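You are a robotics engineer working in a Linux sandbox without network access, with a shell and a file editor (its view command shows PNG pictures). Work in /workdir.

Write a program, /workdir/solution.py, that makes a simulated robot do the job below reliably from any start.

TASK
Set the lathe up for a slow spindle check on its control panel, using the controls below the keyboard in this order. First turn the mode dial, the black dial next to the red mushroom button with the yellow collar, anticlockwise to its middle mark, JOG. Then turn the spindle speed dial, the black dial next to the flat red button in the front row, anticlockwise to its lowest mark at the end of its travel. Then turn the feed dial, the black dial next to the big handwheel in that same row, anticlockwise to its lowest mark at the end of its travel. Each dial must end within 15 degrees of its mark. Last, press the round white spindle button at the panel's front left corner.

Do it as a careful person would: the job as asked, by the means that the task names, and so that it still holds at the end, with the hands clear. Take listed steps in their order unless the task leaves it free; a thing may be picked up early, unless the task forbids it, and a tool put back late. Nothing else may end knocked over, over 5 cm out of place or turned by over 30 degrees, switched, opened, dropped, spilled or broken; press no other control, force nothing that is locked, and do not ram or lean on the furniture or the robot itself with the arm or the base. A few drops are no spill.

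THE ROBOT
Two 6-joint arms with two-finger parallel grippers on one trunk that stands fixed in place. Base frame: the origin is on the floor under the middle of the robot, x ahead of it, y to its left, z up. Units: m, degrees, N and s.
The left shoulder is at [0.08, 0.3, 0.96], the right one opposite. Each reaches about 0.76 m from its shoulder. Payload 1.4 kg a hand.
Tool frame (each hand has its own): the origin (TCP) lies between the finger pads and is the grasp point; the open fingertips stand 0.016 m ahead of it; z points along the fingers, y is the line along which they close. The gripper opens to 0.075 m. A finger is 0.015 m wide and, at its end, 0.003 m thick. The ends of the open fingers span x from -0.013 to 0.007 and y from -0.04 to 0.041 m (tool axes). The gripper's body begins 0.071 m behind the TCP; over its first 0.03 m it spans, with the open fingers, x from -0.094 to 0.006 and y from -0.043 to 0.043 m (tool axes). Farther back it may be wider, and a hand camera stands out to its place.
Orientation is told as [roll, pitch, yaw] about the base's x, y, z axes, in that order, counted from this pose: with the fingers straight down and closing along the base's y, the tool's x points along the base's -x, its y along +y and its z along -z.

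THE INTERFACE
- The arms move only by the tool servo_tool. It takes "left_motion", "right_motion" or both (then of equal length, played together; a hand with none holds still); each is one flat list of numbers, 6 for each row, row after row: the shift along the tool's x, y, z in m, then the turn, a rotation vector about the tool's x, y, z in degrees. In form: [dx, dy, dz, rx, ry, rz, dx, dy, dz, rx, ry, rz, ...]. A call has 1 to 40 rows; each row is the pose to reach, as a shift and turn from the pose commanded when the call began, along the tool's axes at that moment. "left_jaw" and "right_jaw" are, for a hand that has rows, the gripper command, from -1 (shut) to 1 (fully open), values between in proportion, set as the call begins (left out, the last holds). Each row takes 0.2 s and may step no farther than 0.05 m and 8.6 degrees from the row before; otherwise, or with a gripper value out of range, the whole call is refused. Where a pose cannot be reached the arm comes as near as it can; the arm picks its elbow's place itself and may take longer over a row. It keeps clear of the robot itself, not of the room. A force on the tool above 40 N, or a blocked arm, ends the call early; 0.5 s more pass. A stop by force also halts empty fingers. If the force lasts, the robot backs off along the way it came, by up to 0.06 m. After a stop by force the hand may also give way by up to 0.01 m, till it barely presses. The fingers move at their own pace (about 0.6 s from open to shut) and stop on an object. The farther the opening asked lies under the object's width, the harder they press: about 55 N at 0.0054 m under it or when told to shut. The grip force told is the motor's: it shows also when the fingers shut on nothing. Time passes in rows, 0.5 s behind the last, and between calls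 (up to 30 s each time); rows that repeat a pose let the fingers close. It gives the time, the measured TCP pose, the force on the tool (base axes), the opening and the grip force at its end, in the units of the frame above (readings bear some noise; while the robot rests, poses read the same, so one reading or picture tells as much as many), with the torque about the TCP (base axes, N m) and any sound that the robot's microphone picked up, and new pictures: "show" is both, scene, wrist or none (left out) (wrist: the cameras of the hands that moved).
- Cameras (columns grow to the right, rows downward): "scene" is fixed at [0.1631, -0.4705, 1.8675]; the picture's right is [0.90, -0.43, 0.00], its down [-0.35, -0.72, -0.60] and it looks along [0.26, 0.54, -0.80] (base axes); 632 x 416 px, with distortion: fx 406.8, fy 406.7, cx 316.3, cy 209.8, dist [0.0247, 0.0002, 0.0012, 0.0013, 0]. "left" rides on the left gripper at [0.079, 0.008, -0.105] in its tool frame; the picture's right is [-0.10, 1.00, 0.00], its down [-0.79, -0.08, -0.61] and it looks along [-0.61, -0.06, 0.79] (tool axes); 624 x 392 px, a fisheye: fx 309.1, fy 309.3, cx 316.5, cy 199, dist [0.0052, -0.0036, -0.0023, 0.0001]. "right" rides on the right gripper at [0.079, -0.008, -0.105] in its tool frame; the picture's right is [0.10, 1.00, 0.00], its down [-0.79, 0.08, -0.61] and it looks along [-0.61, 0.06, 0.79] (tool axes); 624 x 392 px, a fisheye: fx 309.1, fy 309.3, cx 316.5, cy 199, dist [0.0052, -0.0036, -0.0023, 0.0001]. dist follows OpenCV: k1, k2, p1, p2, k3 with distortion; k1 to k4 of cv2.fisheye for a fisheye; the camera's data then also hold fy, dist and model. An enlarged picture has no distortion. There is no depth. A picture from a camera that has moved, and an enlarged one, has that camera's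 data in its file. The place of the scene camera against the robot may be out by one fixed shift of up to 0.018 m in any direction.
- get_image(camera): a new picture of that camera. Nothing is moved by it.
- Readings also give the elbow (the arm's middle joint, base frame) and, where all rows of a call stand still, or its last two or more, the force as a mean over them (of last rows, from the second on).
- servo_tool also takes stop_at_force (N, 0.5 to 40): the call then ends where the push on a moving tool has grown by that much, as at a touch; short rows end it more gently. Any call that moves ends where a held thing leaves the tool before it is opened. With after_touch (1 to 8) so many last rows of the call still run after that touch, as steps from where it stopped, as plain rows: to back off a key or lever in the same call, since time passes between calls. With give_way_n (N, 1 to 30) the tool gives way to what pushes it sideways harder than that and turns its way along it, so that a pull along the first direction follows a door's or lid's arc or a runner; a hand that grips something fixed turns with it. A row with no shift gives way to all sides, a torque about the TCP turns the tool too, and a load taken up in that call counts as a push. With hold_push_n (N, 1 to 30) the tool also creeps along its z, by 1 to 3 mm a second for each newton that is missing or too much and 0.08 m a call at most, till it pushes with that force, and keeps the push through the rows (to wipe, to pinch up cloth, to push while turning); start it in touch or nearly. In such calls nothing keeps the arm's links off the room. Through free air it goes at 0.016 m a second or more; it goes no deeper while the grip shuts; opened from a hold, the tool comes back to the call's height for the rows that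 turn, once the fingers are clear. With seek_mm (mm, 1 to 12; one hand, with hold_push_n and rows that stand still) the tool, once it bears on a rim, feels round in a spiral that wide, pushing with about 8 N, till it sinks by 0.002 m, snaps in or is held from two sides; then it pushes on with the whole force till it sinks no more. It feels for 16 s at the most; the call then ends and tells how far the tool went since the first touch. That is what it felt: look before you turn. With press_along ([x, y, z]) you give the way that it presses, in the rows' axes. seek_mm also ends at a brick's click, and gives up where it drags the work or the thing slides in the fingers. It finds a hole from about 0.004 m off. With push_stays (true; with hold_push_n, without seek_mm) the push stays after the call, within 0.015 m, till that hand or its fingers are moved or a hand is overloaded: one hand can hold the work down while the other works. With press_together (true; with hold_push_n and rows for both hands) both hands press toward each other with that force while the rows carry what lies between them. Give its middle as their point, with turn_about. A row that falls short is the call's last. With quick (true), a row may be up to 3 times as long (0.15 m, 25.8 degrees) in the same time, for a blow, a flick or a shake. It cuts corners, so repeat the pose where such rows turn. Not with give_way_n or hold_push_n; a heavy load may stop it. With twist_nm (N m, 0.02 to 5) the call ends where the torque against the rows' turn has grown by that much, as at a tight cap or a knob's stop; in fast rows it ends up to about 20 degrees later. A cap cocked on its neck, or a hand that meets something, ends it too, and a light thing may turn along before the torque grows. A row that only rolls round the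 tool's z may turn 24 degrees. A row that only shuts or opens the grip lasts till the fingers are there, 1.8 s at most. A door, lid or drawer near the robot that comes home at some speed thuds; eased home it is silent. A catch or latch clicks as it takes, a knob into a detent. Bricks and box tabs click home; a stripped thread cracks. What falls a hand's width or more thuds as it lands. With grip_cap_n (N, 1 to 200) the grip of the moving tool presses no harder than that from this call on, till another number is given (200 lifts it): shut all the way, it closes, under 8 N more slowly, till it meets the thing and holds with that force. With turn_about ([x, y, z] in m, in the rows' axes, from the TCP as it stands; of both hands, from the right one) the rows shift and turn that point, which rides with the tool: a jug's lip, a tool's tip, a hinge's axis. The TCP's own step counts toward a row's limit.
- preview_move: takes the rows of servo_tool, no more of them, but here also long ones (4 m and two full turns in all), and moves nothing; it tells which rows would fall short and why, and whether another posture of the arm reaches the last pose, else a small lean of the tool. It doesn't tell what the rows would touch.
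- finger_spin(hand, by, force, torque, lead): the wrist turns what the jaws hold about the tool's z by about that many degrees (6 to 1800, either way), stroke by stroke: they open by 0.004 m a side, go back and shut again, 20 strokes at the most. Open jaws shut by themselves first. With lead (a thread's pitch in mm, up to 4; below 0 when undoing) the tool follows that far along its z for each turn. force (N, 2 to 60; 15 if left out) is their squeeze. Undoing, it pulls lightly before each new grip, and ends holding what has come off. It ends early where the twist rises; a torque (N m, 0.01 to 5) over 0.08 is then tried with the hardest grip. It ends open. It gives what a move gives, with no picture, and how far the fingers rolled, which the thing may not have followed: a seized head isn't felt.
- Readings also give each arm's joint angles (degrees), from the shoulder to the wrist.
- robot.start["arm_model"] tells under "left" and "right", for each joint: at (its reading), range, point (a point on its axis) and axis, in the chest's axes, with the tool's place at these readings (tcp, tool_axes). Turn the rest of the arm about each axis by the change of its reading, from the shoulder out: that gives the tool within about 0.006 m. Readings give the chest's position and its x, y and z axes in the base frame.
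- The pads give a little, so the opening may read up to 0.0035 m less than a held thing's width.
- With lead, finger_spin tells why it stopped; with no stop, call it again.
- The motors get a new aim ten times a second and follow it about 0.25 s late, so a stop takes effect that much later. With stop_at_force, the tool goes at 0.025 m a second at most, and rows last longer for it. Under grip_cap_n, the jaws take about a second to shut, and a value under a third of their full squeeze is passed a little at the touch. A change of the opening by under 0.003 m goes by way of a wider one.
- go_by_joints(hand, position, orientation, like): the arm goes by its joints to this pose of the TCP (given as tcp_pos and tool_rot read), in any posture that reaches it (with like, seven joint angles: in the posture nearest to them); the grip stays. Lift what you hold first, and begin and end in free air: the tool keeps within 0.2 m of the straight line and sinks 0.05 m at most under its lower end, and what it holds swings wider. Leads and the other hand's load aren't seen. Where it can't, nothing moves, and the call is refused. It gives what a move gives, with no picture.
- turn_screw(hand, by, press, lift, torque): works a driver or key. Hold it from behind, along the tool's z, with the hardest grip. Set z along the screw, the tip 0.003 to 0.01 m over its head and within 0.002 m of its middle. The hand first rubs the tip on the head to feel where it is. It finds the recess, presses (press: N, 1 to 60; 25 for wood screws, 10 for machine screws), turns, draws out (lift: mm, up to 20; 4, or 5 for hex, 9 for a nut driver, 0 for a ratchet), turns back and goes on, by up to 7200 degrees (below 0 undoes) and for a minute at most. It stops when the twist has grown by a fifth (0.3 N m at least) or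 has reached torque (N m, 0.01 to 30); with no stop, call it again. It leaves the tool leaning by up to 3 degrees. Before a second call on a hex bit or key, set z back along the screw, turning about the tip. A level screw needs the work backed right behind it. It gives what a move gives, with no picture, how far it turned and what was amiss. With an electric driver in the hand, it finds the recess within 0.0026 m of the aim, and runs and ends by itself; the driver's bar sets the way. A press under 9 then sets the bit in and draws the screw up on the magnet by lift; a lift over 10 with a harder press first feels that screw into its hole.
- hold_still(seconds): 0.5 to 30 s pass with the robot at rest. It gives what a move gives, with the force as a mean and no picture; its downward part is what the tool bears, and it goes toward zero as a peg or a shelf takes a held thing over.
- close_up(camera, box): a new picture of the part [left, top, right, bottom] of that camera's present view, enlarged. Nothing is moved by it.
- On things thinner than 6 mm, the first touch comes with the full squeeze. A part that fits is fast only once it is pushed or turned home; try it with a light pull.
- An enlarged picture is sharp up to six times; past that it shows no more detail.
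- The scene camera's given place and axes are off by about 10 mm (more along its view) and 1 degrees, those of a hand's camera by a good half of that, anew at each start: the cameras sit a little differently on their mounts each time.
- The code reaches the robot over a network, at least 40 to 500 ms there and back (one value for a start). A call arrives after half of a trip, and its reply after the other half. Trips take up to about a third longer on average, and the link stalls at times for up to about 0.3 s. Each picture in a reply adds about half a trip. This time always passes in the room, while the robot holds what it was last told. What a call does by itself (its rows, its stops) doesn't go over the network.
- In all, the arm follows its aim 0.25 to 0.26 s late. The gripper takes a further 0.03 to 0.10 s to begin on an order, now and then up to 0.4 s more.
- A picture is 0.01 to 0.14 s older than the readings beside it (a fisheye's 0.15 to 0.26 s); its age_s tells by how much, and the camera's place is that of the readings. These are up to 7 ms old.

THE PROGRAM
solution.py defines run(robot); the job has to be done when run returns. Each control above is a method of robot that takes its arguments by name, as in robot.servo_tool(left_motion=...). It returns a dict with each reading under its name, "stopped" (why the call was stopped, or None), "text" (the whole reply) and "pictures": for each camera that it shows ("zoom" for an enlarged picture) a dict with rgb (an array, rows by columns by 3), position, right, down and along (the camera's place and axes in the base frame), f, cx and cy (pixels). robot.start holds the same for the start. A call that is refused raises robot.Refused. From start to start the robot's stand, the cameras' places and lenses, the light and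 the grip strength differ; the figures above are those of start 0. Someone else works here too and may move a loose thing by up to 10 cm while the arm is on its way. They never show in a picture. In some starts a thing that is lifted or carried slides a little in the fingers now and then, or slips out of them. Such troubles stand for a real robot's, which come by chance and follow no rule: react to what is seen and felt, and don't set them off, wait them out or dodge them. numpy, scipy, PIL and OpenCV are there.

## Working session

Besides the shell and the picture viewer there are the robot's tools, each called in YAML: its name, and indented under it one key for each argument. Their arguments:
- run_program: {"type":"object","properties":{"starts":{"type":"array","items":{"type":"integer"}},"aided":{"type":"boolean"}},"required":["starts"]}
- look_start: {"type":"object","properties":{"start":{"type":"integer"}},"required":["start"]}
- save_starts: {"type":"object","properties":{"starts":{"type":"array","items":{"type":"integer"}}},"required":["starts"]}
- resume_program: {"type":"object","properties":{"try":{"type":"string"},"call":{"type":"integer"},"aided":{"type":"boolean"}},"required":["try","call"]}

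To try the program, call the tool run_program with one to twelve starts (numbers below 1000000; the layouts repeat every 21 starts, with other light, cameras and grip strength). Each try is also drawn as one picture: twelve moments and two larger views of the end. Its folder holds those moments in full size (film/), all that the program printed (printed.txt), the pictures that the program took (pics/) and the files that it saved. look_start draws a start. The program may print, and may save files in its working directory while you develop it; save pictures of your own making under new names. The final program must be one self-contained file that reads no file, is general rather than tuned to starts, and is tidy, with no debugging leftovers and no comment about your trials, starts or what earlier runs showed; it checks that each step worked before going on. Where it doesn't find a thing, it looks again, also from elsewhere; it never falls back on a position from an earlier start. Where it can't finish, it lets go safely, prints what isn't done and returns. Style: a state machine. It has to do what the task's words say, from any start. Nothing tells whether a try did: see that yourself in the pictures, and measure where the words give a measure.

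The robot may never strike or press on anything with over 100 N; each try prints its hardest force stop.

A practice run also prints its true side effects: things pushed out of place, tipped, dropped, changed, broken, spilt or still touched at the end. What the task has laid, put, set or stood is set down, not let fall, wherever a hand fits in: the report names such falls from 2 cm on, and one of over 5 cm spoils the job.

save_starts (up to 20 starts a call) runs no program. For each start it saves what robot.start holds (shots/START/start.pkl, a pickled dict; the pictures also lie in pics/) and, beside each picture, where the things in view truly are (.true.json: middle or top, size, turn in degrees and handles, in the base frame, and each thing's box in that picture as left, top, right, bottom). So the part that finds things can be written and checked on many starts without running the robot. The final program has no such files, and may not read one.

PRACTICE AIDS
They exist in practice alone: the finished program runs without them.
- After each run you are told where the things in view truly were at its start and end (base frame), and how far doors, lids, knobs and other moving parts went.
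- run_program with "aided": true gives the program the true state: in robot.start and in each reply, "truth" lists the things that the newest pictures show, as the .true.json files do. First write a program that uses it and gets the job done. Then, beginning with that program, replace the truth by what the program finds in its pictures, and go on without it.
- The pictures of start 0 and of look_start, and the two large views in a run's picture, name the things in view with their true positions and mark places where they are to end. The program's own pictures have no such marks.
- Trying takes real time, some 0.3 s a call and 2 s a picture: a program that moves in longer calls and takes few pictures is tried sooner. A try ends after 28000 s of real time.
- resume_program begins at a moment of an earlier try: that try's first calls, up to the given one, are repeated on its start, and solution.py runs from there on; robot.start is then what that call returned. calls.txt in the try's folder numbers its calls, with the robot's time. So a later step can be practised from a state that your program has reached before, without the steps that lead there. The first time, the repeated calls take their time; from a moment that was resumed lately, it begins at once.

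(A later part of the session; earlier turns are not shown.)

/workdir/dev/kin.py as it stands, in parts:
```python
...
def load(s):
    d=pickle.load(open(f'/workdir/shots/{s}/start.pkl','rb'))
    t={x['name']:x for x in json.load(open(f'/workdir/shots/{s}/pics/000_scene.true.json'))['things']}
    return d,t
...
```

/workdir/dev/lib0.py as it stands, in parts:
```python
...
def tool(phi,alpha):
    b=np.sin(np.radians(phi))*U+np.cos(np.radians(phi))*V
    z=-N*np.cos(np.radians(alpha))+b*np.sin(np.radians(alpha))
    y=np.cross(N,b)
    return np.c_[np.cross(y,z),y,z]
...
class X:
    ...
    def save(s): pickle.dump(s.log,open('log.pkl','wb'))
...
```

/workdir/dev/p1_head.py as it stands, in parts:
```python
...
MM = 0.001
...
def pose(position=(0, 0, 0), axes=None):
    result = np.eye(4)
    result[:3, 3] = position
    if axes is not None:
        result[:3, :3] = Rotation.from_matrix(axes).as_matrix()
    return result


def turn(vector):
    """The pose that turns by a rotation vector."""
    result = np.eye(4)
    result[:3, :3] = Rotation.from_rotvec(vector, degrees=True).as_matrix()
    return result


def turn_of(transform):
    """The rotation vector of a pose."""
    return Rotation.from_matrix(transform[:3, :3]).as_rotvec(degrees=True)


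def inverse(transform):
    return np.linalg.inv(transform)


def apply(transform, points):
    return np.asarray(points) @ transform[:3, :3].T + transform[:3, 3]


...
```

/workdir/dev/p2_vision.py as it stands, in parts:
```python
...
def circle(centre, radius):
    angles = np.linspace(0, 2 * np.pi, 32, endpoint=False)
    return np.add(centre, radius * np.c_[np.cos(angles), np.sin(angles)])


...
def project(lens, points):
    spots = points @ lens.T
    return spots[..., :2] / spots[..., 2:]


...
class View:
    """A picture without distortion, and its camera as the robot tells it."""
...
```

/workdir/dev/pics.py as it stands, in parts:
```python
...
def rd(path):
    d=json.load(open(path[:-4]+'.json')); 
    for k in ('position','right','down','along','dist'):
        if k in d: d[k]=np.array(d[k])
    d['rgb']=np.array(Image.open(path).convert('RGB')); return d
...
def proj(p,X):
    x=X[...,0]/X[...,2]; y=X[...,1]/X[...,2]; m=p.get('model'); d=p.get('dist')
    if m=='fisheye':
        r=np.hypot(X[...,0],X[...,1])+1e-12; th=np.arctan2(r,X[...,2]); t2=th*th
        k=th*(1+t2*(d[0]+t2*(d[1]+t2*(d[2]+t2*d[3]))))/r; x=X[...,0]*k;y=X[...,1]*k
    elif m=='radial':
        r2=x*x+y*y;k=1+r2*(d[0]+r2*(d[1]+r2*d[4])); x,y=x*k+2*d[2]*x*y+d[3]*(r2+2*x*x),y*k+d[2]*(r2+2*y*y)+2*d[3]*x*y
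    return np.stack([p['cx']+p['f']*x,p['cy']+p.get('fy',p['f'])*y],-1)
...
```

View /workdir/dev/m0.png

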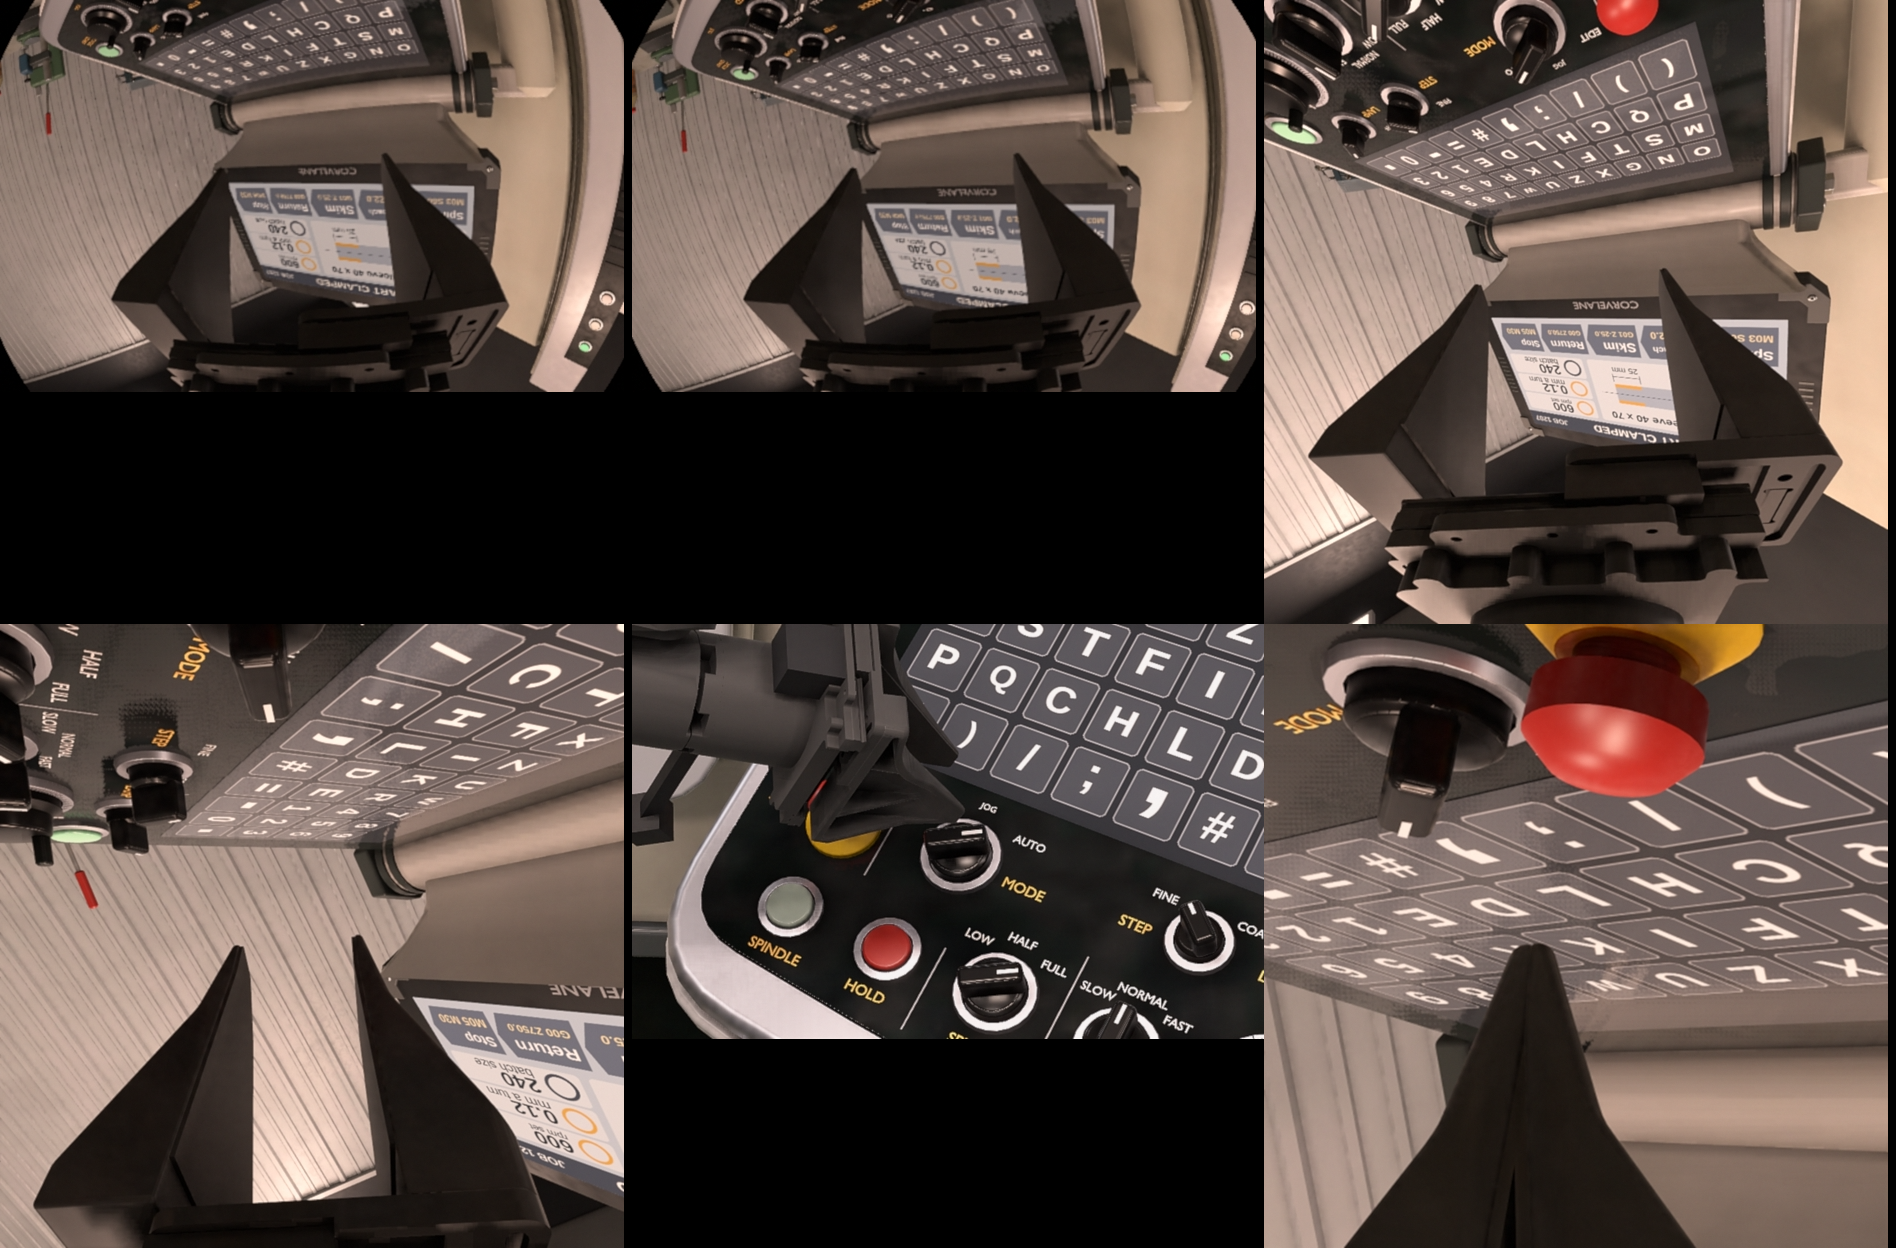

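```bash
cd /workdir; python3 - <<'EOF'
from PIL import Image
import numpy as np
ims=[]
for s in range(24):
    for h in('left','right'):
        im=Image.open(f'shots/{s}/pics/000_{h}.png').convert('RGB').crop((180,110,450,260)); ims.append(im)
W=Image.new('RGB',(270*6,150*8))
for k,i in enumerate(ims): W.paste(i,((k%6)*270,(k//6)*150))
W.save('dev/m0.png')
EOF
```

```text
(no output)
```

View /workdir/dev/m0.png

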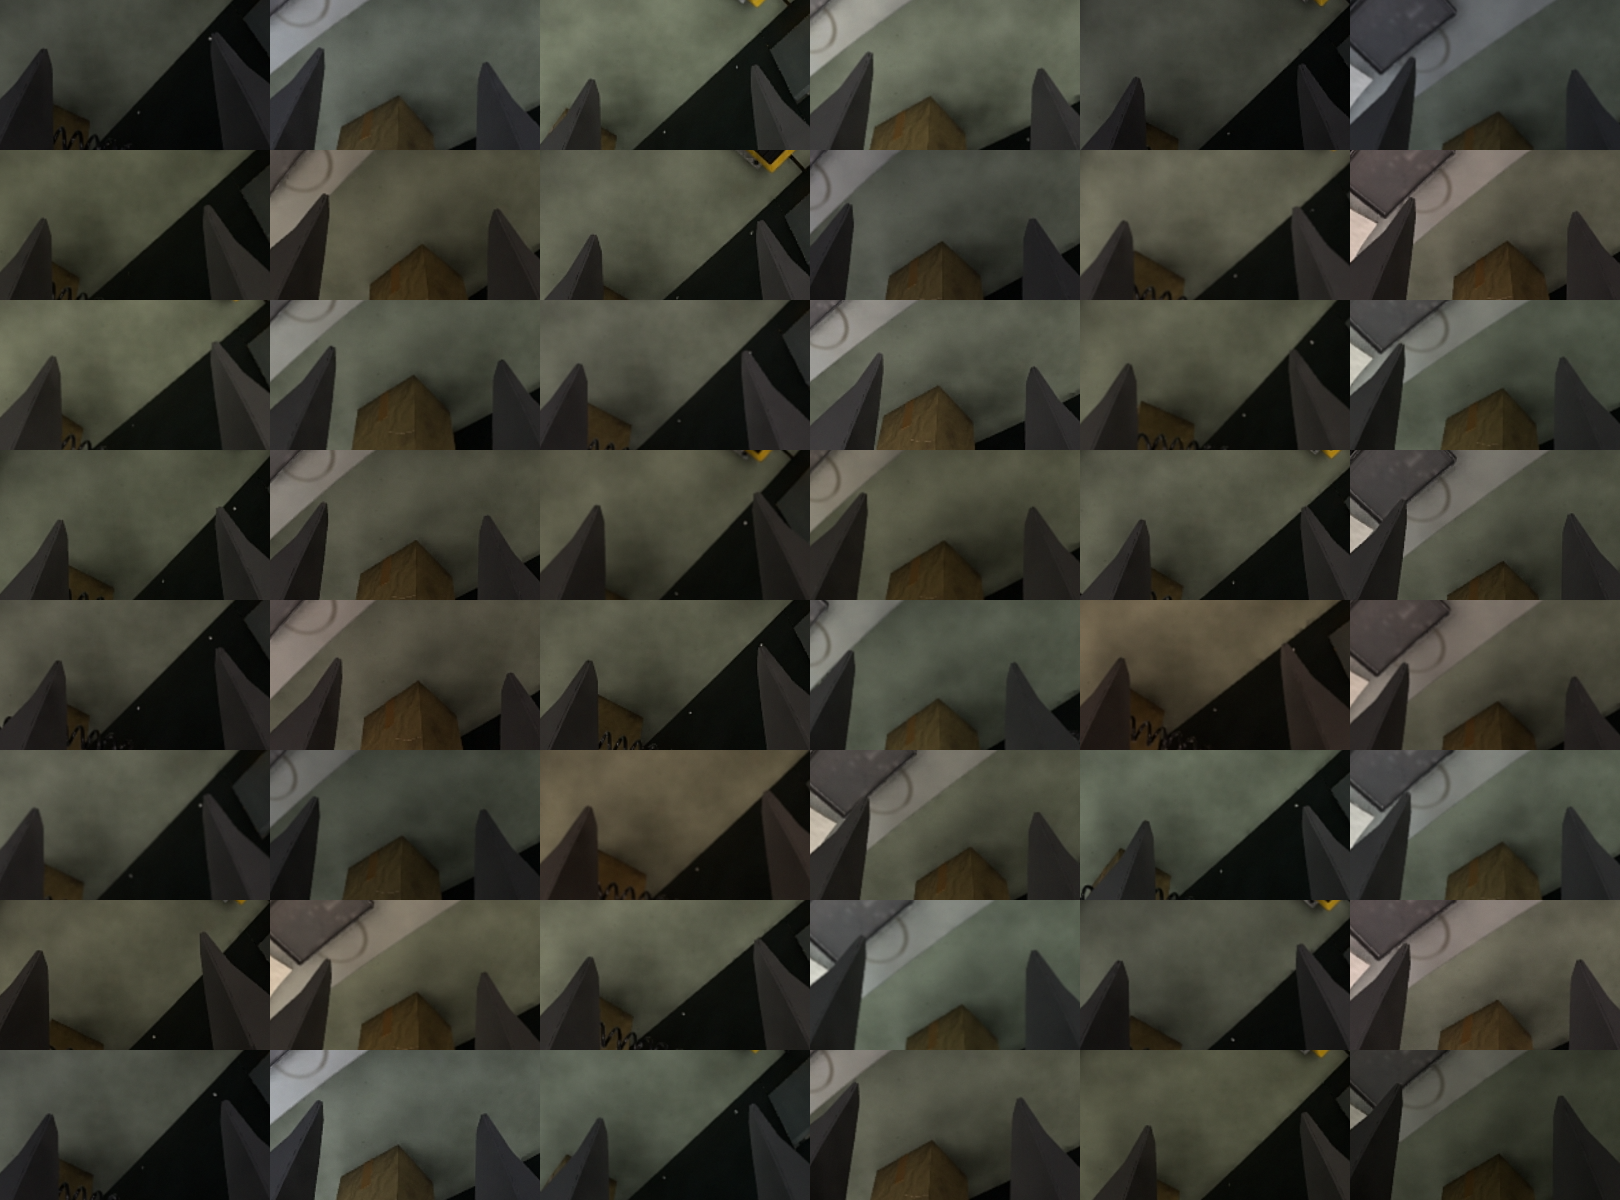

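```bash
cd /workdir/dev; cat > t4.py <<'EOF'
exec(open('p1_head.py').read()+open('p2_vision.py').read())
import pickle,kin
from PIL import Image
np.set_printoptions(suppress=True,linewidth=200,precision=1,floatmode='fixed')
def toolpose(r,h): return pose(r[h+'_tcp_pos'],Rotation.from_euler('xyz',r[h+'_tool_rot'],degrees=True).as_matrix()@np.diag([-1,1,-1]))
log=pickle.load(open('../runs/007_start14/log.pkl','rb'))
out=[]
for tag,r,cmd,pics in log:
    if 'left_tcp_pos' in r: last=r
    if 'zoom' in pics and tag in('a','shut','open'):
        v=View(pics['zoom']); c=inverse(toolpose(last,'left'))@v.camera
        print(tag,last['left_gripper_width'],c[:3,3]/MM,turn_of(c),v.lens[0],v.lens[1],list(r.keys()))
        Image.fromarray(v.rgb.astype(np.uint8)).save(f'/tmp/{tag}.png')
        out.append(np.clip(255*(v.rgb/255)**0.6,0,255))
Image.fromarray(np.hstack(out).astype(np.uint8)).save('a.png')
for s in range(6):
    d,t=kin.load(s)
    for h in('left','right'):
        p=d['pictures'][h]; c=inverse(toolpose(d,h))@View(p).camera; print(s,h,c[:3,3]/MM,turn_of(c),p['f'],p['cx'],p['cy'],p['rgb'].shape)
EOF
python3 t4.py
```

```text
a 0.075 [  77.3    6.8 -105.5] [-28.4 -31.4  91.8] [409.8   0.0 315.3] [  0.0 409.8 443.6] ['stopped', 'text', '1.33 times; it has an f, cx and cy of its own']
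shut 0.0004 [  77.6    6.9 -105.5] [-28.5 -31.5  91.7] [409.8   0.0 315.3] [  0.0 409.8 443.6] ['stopped', 'text', '1.33 times; it has an f, cx and cy of its own']
open 0.075 [  77.6    7.3 -105.0] [-28.5 -31.4  91.8] [409.8   0.0 315.3] [  0.0 409.8 443.6] ['stopped', 'text', '1.33 times; it has an f, cx and cy of its own']
0 left [  79.9    7.1 -106.2] [-28.5 -31.3  91.8] 309.1 316.5 199.0 (392, 624, 3)
0 right [  79.1   -8.4 -105.1] [-30.7 -27.7  81.1] 309.1 316.5 199.0 (392, 624, 3)
1 left [  78.4    7.0 -105.9] [-28.4 -31.3  91.9] 309.1 316.5 199.0 (392, 624, 3)
1 right [  78.7   -7.6 -104.7] [-30.6 -27.6  81.2] 309.1 316.5 199.0 (392, 624, 3)
2 left [  80.5    8.0 -106.3] [-28.3 -31.3  91.8] 309.1 316.5 199.0 (392, 624, 3)
2 right [  80.0   -8.3 -104.7] [-30.4 -27.7  81.1] 309.1 316.5 199.0 (392, 624, 3)
3 left [  80.2    8.5 -106.2] [-28.5 -31.4  91.7] 309.1 316.5 199.0 (392, 624, 3)
3 right [  79.7   -8.4 -105.0] [-30.7 -27.7  81.1] 309.1 316.5 199.0 (392, 624, 3)
4 left [  78.6    8.6 -106.0] [-28.4 -31.3  91.7] 309.1 316.5 199.0 (392, 624, 3)
4 right [  79.5   -7.3 -105.0] [-30.6 -27.6  81.0] 309.1 316.5 199.0 (392, 624, 3)
5 left [  78.4    8.3 -106.3] [-28.4 -31.4  91.7] 309.1 316.5 199.0 (392, 624, 3)
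5 right [  79.0   -7.1 -104.9] [-30.6 -27.7  81.1] 309.1 316.5 199.0 (392, 624, 3)
```

View /workdir/dev/a.png

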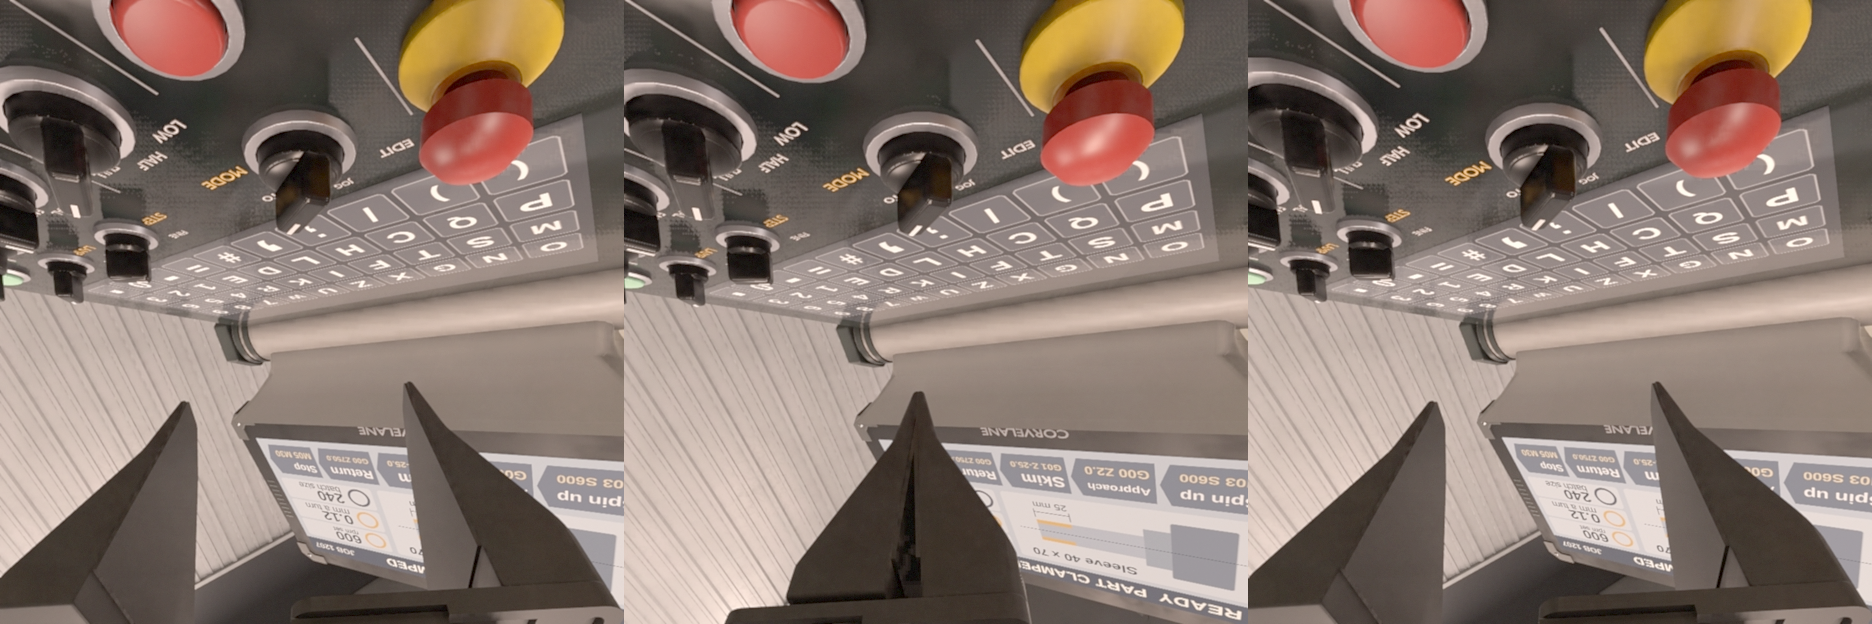

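```bash
cd /workdir/dev; cat > t5.py <<'EOF'
exec(open('p1_head.py').read()+open('p2_vision.py').read())
from PIL import Image
np.set_printoptions(suppress=True,linewidth=200,precision=1,floatmode='fixed')
im=np.array(Image.open('/tmp/open.png')).astype(float); g=im.mean(2)
c=cv2.resize(np.clip(255*(im[370:560,60:560]/255)**0.6,0,255).astype(np.uint8),None,fx=4,fy=4,interpolation=cv2.INTER_CUBIC)
Image.fromarray(c).save('a.png')
K=np.array([[409.8,0,315.3],[0,409.8,443.6],[0,0,1]]); cam=pose(np.array([79,8,-105])*MM)@turn([-28.45,-31.35,91.75])
tips=np.array([[186,402],[409,382.5]])
P=np.array([[7,-38.7,16],[7,38.7,16]])*MM
r=least_squares(lambda t:(project(K,apply(inverse(pose(t*MM)@cam),P))-tips).ravel(),np.zeros(3)); print(r.x,r.fun)
cam=pose(r.x*MM)@cam
def back(px,axis,val):
    d=cam[:3,:3]@np.linalg.inv(K)@np.r_[px,1]; return (cam[:3,3]+d*(val*MM-cam[axis,3])/d[axis])/MM
for s,(x0,y0) in zip((-1,1),tips):
    x=int(x0)
    for y in range(int(y0)+2,int(y0)+110,6):
        row=g[y]; dark=row<38
        while not dark[x]: x+=s
        a=x;b=x
        while dark[a-1]:a-=1
        while dark[b+1]:b+=1
        x=(a+b)//2
        o,i=((a-.5,b+.5) if s<0 else (b+.5,a-.5))
        print(s,y,a,b,back((o,y),0,7),back((i,y),1,37.5*s))
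EOF
python3 t5.py
```

```text
[-0.5  5.7 -1.4] [-0.0 -0.3  0.0  0.3]
-1 404 180 186 [  7.0 -40.7  14.8] [  7.8 -37.5  13.0]
-1 410 175 190 [  7.0 -41.5  11.1] [  4.3 -37.5  14.6]
-1 416 170 187 [  7.0 -42.2   7.6] [  4.5 -37.5  10.5]
-1 422 166 184 [  7.0 -42.5   4.1] [  4.7 -37.5   6.7]
-1 428 161 175 [  7.0 -43.2   0.8] [  7.8 -37.5  -1.1]
-1 434 156 171 [  7.0 -43.9  -2.4] [  8.3 -37.5  -5.0]
-1 440 151 169 [  7.0 -44.5  -5.4] [  8.0 -37.5  -7.6]
-1 446 147 165 [  7.0 -44.8  -8.4] [  8.5 -37.5 -11.2]
-1 452 141 161 [  7.0 -45.7 -11.2] [  9.0 -37.5 -14.6]
-1 458 135 158 [  7.0 -46.5 -13.9] [  9.1 -37.5 -17.4]
-1 464 128 154 [  7.0 -47.7 -16.4] [  9.5 -37.5 -20.5]
-1 470 121 151 [  7.0 -48.8 -18.9] [  9.6 -37.5 -23.1]
-1 476 114 148 [  7.0 -49.9 -21.3] [  9.6 -37.5 -25.6]
-1 482 108 144 [  7.0 -50.7 -23.7] [ 10.1 -37.5 -28.3]
-1 488 101 141 [  7.0 -51.7 -26.0] [ 10.1 -37.5 -30.6]
-1 494 94 138 [  7.0 -52.7 -28.2] [ 10.1 -37.5 -32.8]
-1 500 87 135 [  7.0 -53.7 -30.3] [ 10.2 -37.5 -35.0]
-1 506 81 136 [  7.0 -54.3 -32.4] [  8.8 -37.5 -35.7]
1 384 405 412 [ 7.0 39.7 15.0] [ 5.7 37.5 17.6]
1 390 407 417 [ 7.0 40.5 10.9] [ 5.6 37.5 13.7]
1 396 409 421 [ 7.0 41.1  7.0] [ 5.6 37.5  9.9]
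1 402 411 426 [ 7.0 41.8  3.3] [ 5.5 37.5  6.3]
1 408 413 430 [ 7.0 42.3 -0.3] [ 5.4 37.5  2.9]
1 414 416 435 [ 7.0 43.0 -3.7] [ 6.3 37.5 -1.8]
1 420 419 440 [ 7.0 43.7 -7.0] [ 7.1 37.5 -6.2]
1 426 422 445 [  7.0  44.4 -10.1] [  7.8  37.5 -10.3]
1 432 425 452 [  7.0  45.6 -13.2] [  8.5  37.5 -14.2]
1 438 427 459 [  7.0  46.7 -16.2] [  8.4  37.5 -16.8]
1 444 430 467 [  7.0  48.1 -19.0] [  9.0  37.5 -20.3]
1 450 433 474 [  7.0  49.1 -21.8] [  9.6  37.5 -23.6]
1 456 436 480 [  7.0  49.8 -24.3] [ 10.2  37.5 -26.8]
1 462 439 488 [  7.0  51.0 -26.9] [ 10.8  37.5 -29.7]
1 468 441 495 [  7.0  52.0 -29.3] [ 10.6  37.5 -31.8]
1 474 444 503 [  7.0  53.1 -31.6] [ 11.1  37.5 -34.5]
1 480 447 510 [  7.0  53.9 -33.9] [ 11.6  37.5 -37.1]
1 486 449 518 [  7.0  55.0 -36.1] [ 11.5  37.5 -39.0]
```

View /workdir/dev/a.png

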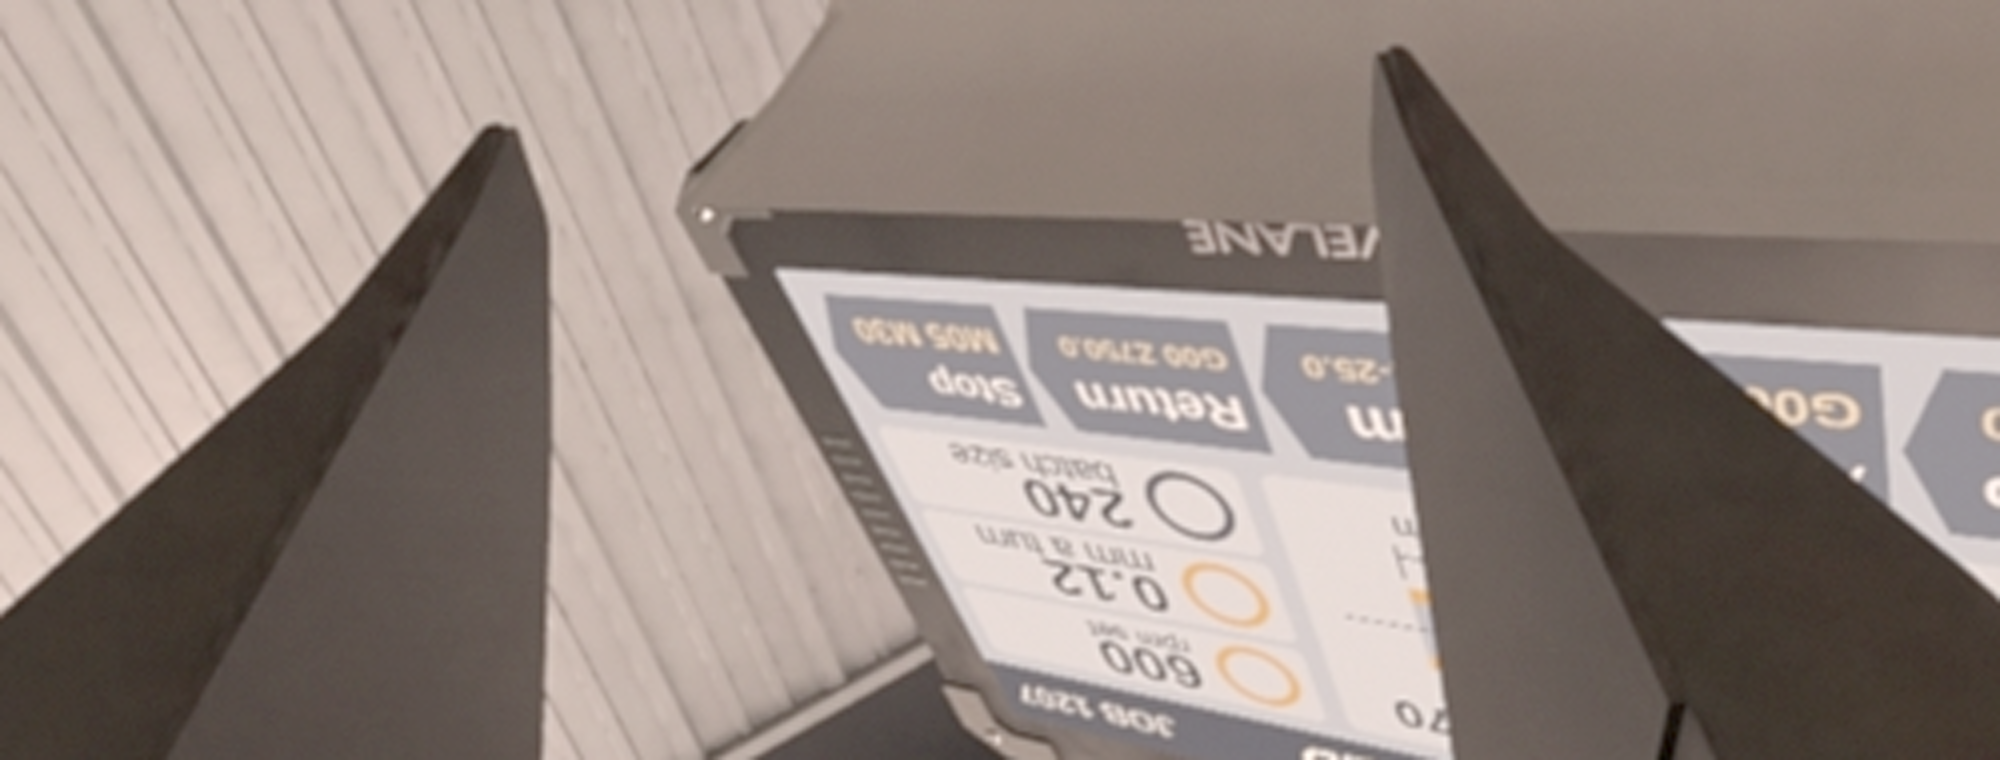

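```bash
cd /workdir/dev; cat >> t5.py <<'EOF'
print()
for s,pts in((-1,[(515,128),(547,215),(547,450),(540,760),(350,450),(170,755)]),(1,[(1380,55),(1372,150),(1412,450),(1450,760),(1545,380),(1665,700)])):
    for p in pts: print(s,p,back((60+p[0]/4-.375,370+p[1]/4-.375),1,37.5*s))
EOF
python3 t5.py | tail -12
```

```text
-1 (515, 128) [  7.4 -37.5  15.2]
-1 (547, 215) [ -2.2 -37.5  15.7]
-1 (547, 450) [-16.0 -37.5  -0.7]
-1 (540, 760) [-31.6 -37.5 -21.9]
-1 (350, 450) [  9.1 -37.5 -27.3]
-1 (170, 755) [ 11.8 -37.5 -53.4]
1 (1380, 55) [ 6.1 37.5 17.4]
1 (1372, 150) [-4.9 37.5 19.4]
1 (1412, 450) [-20.3  37.5  -3.9]
1 (1450, 760) [-35.7  37.5 -24.2]
1 (1545, 380) [ 14.8  37.5 -35.4]
1 (1665, 700) [ 14.3  37.5 -57.7]
```

```bash
cd /workdir/dev; cat > t6.py <<'EOF'
exec(open('p1_head.py').read()+open('p2_vision.py').read())
import pics,kin,time,pickle,sys
from PIL import Image
from scipy.ndimage import map_coordinates
np.set_printoptions(suppress=True,linewidth=200,precision=1,floatmode='fixed')
def undist(p,f=620,cx=312,cy=230,size=(624,460)):
    xs,ys=np.meshgrid(np.arange(size[0]),np.arange(size[1])); q=pics.proj(p,np.dstack([(xs-cx)/f,(ys-cy)/f,np.ones(xs.shape)])).astype(np.float32)
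    d={k:v for k,v in p.items() if k not in('dist','model','fy')}; d.update(rgb=cv2.remap(p['rgb'],q,None,cv2.INTER_CUBIC),f=f,cx=cx,cy=cy); return d
FINGER=np.array([(-33,0,-23),(-3.5,0,16.5),(6.7,0,16),(7,2.6,15.5),(7,7.4,-11),(7,14.5,-32)],float)
def outline(F,w):
    pts=[];tan=[]
    for s in(-1,1):
        c=(F+(0,w/2,0))*(1,s,1)*MM
        for a,b,n in zip(c,c[1:],(14,6,2,14,10)):
            t=(np.arange(n)[:,None]+.5)/n
            pts.append(a+t*(b-a)); tan.append(np.tile((b-a)/np.linalg.norm(b-a),(n,1)))
    return np.vstack(pts),np.vstack(tan)
def fingers(view,mount,w,F=FINGER):
    P,T=outline(F,w); tool=inverse(mount); P=apply(tool,P); T=T@tool[:3,:3].T
    d=project(view.lens,P+1e-3*T)-project(view.lens,P); n=np.c_[d[:,1],-d[:,0]]/np.linalg.norm(d,axis=1)[:,None]
    shift=np.zeros(3)
    for reach,step in((16,1.0),(1.5,0.25)):
        b=cv2.GaussianBlur(np.log(view.rgb+10),(0,0),1.2+1.5*step)
        gy,gx=np.gradient(b,axis=(0,1))
        xx,xy,yy=(gx*gx).sum(2),(gx*gy).sum(2),(gy*gy).sum(2); norm=xx+yy+0.015**2
        a=np.arange(-reach,reach+step/2,step)*MM
        S=shift+np.stack(np.meshgrid(a,a,a),-1).reshape(-1,3)
        q=np.round(project(view.lens,P+S[:,None])).astype(int); u=np.clip(q[...,0],0,view.size[0]-1); v=np.clip(q[...,1],0,view.size[1]-1)
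        sc=(((xx-yy)/norm)[v,u]*(n[:,0]**2-n[:,1]**2)+(4*xy/norm)[v,u]*n[:,0]*n[:,1]).mean(1)
        shift=S[sc.argmax()]
    return shift,sc.max(),project(view.lens,P+shift),n
M={'left':pose(np.array([79,8,-105])*MM)@turn([-28.45,-31.35,91.75]),'right':pose(np.array([79,-8,-105])*MM)@turn([-30.6,-27.65,81.1])}
if __name__=='__main__':
  out=[];R=[];res=[]
  for s in range(40):
    for h in M:
        v=View(undist(pics.rd(f'/workdir/shots/{s}/pics/000_{h}.png')))
        t=time.time(); sh,sc,q,n=fingers(v,M[h],75); R.append(np.r_[sh/MM,sc*10])
        b=cv2.GaussianBlur(np.log(v.rgb+10),(0,0),1.2); o=np.arange(-5,5.01,.25)
        pr=np.stack([map_coordinates(b[...,c],[q[:,1,None]+o*n[:,1,None],q[:,0,None]+o*n[:,0,None]],order=3) for c in range(3)],-1)
        gr=(np.diff(pr,axis=1)**2).sum(2); res.append((o[:-1]+.125)[gr.argmax(1)])
        if s<12:
            im=np.clip(255*(v.rgb/255)**.5,0,255).astype(np.uint8)
            for x,y in q: cv2.circle(im,(int(round(x)),int(round(y))),1,(255,0,0),-1)
            out.append(im[80:340,80:550])
  R=np.array(R); print(R.T, R[0::2].mean(0),R[1::2].mean(0),R.std(0),time.time()-t)
  res=np.array(res)
  for k in(0,1): print(np.median(res[k::2],0).reshape(2,-1))
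  Image.fromarray(np.vstack([np.hstack(out[i:i+4]) for i in range(0,24,4)])).save('a.png')
EOF
python3 t6.py
```

```text
[[ -3.0  -2.0  -1.5   3.2   1.2   3.2  -5.2   1.8   0.5  -2.8  -2.8   3.2  -1.0   4.5  -7.0   4.8  -2.8  -2.5   1.8  -1.0   0.2   0.5   3.5  -0.2   1.2   8.0  -0.5  -7.2  -6.2   1.2  -7.2  -3.5
    0.8   2.2   5.2   0.8  -6.8  -0.8  -0.8   0.5  -2.5   2.2   0.2  -2.5   0.2  -5.2   5.2  -3.5   0.0   4.0   8.2  -1.0  -5.8  -5.2   4.0  -5.8   1.5   1.2   1.0   6.0   3.5  -4.8   2.0   2.0
    1.8  -4.2   3.2   0.2   2.5  -0.5   7.8   0.0   0.0  -1.5  -8.0  -1.0  -0.5   0.5  -0.2   0.8]
 [ -6.2   0.0   7.5   3.0   7.2   4.0   2.8  -0.8  10.8   4.0   4.8  -0.2  -3.0  -0.5   1.8   1.2   0.8  -2.5   3.0   1.5  -3.5  -2.0   4.0   0.8  -1.0   5.8  -0.8   0.5  -2.0   7.0  -0.5  -0.5
   -1.8   0.5   3.8  -2.2  -5.8   4.0  -2.5  -5.2   0.5  -0.2   1.2   0.8   1.8  -6.8   6.0  -7.8  -5.5   6.0  -3.5  -4.5   0.5  -0.8   3.5   3.0   3.8   0.0   0.5  -0.2   4.5  -3.8  -2.2   1.5
   -3.5   3.2  -2.8   2.5   0.8   0.8  -1.0  -1.2   1.2   7.5   5.0  -0.2   0.0   0.8   7.0   2.2]
 [ -4.5   1.2   3.5  -5.0   2.0   3.5   2.8  -4.2  -0.5 -12.8  -4.0   2.5   3.0  -2.5  -1.0  10.8   2.5   5.2   7.0   4.2   6.0  -2.0   3.0  -0.8   5.0  -5.2  -4.5   3.5   2.2  -1.5  -5.8  -1.2
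   -9.0  -3.2   5.2   2.5   0.5   9.5  -2.5  -4.2 -12.0  -6.2  -6.5   2.2  13.2   1.5   9.5   4.2   3.5  -9.5  -7.5   3.5  10.8  -2.0   4.5  -2.2  -0.5   0.5  -2.5  -7.0  -8.2   9.0   6.5 -17.5
   13.0   1.8   6.5   1.5  -0.2  -2.2  12.0   4.8  -6.2  -5.2  -2.2   3.2  12.5   3.0   2.5  -6.0]
 [  8.5   9.1   8.9   8.6   9.3   8.9   8.8   8.8   8.9   8.2   8.6   9.3   8.7   8.9   8.7   9.0   9.1   8.9   8.7   9.4   8.9   9.1   8.9   8.8   9.2   8.5   8.8   8.5   8.5   8.8   8.5   8.7
    8.6   8.2   8.7   8.8   7.9   9.1   8.3   8.6   8.5   8.8   8.7   8.9   9.1   8.7   9.1   8.8   9.3   8.5   8.0   8.9   9.0   8.3   8.7   8.5   9.0   9.0   9.0   8.5   8.7   8.9   8.9   7.9
    9.1   8.7   9.3   8.7   8.8   8.9   8.7   8.9   9.0   8.5   8.5   9.0   9.1   9.3   8.7   9.0]] [-0.1  0.9  1.5  8.8] [-0.1  0.5 -0.6  8.8] [3.6 3.6 6.1 0.3] 0.16566991806030273
[[-0.6 -0.6 -1.2 -1.9 -1.9 -2.0 -2.1 -2.2 -2.4 -1.6 -1.1 -0.4  0.1  0.9  2.1  1.9  1.9  1.6  1.4  2.2  3.4  1.9  1.6  1.1  1.1  1.1  1.2  1.4  1.4  1.4  1.4  1.4  1.4  1.4  1.4  1.1  1.1  1.1  0.5
   0.1 -0.5 -1.2 -2.1 -2.9 -3.5 -4.5]
 [-0.1  0.8  1.1  1.6  1.9  2.4  2.8  3.2  3.6  3.1  2.9  2.6  2.1  1.9  0.8  1.0  1.0  1.0  0.9 -0.2 -1.5 -0.1  0.4  0.6  0.4  0.8  0.6  0.6  0.6  0.4  0.5  0.6  0.5  0.6  0.4  0.4  0.5  0.8  1.1
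   1.8  2.5  3.1  3.4  3.9  3.8  3.8]]
[[ 2.6  2.1  1.8  1.5  0.9  0.4  0.1 -0.4 -0.5  0.0  0.4  0.4  1.1  1.2  2.4  2.0  2.0  2.0  1.4  1.2  3.0  1.2  1.2  0.6  0.6  0.6  0.9  0.6  0.9  0.9  1.0  1.1  1.0  1.1  1.1  1.1  1.2  1.0  0.4
   0.1 -1.0 -1.6 -2.2 -3.4 -3.8 -4.9]
 [ 2.4  2.4  2.5  2.6  2.9  2.6  2.6  2.9  2.1  1.5  1.0  0.6  0.1 -0.8 -1.9 -1.6 -1.4 -1.6 -1.4 -2.6 -3.0 -1.1 -1.1 -1.0 -0.9 -0.9 -0.8 -1.0 -0.9 -0.9 -0.9 -0.9 -0.9 -1.0 -0.9 -0.9 -0.6 -0.1  0.4
   1.2  2.5  3.5  4.0  4.6  4.8  3.4]]
```

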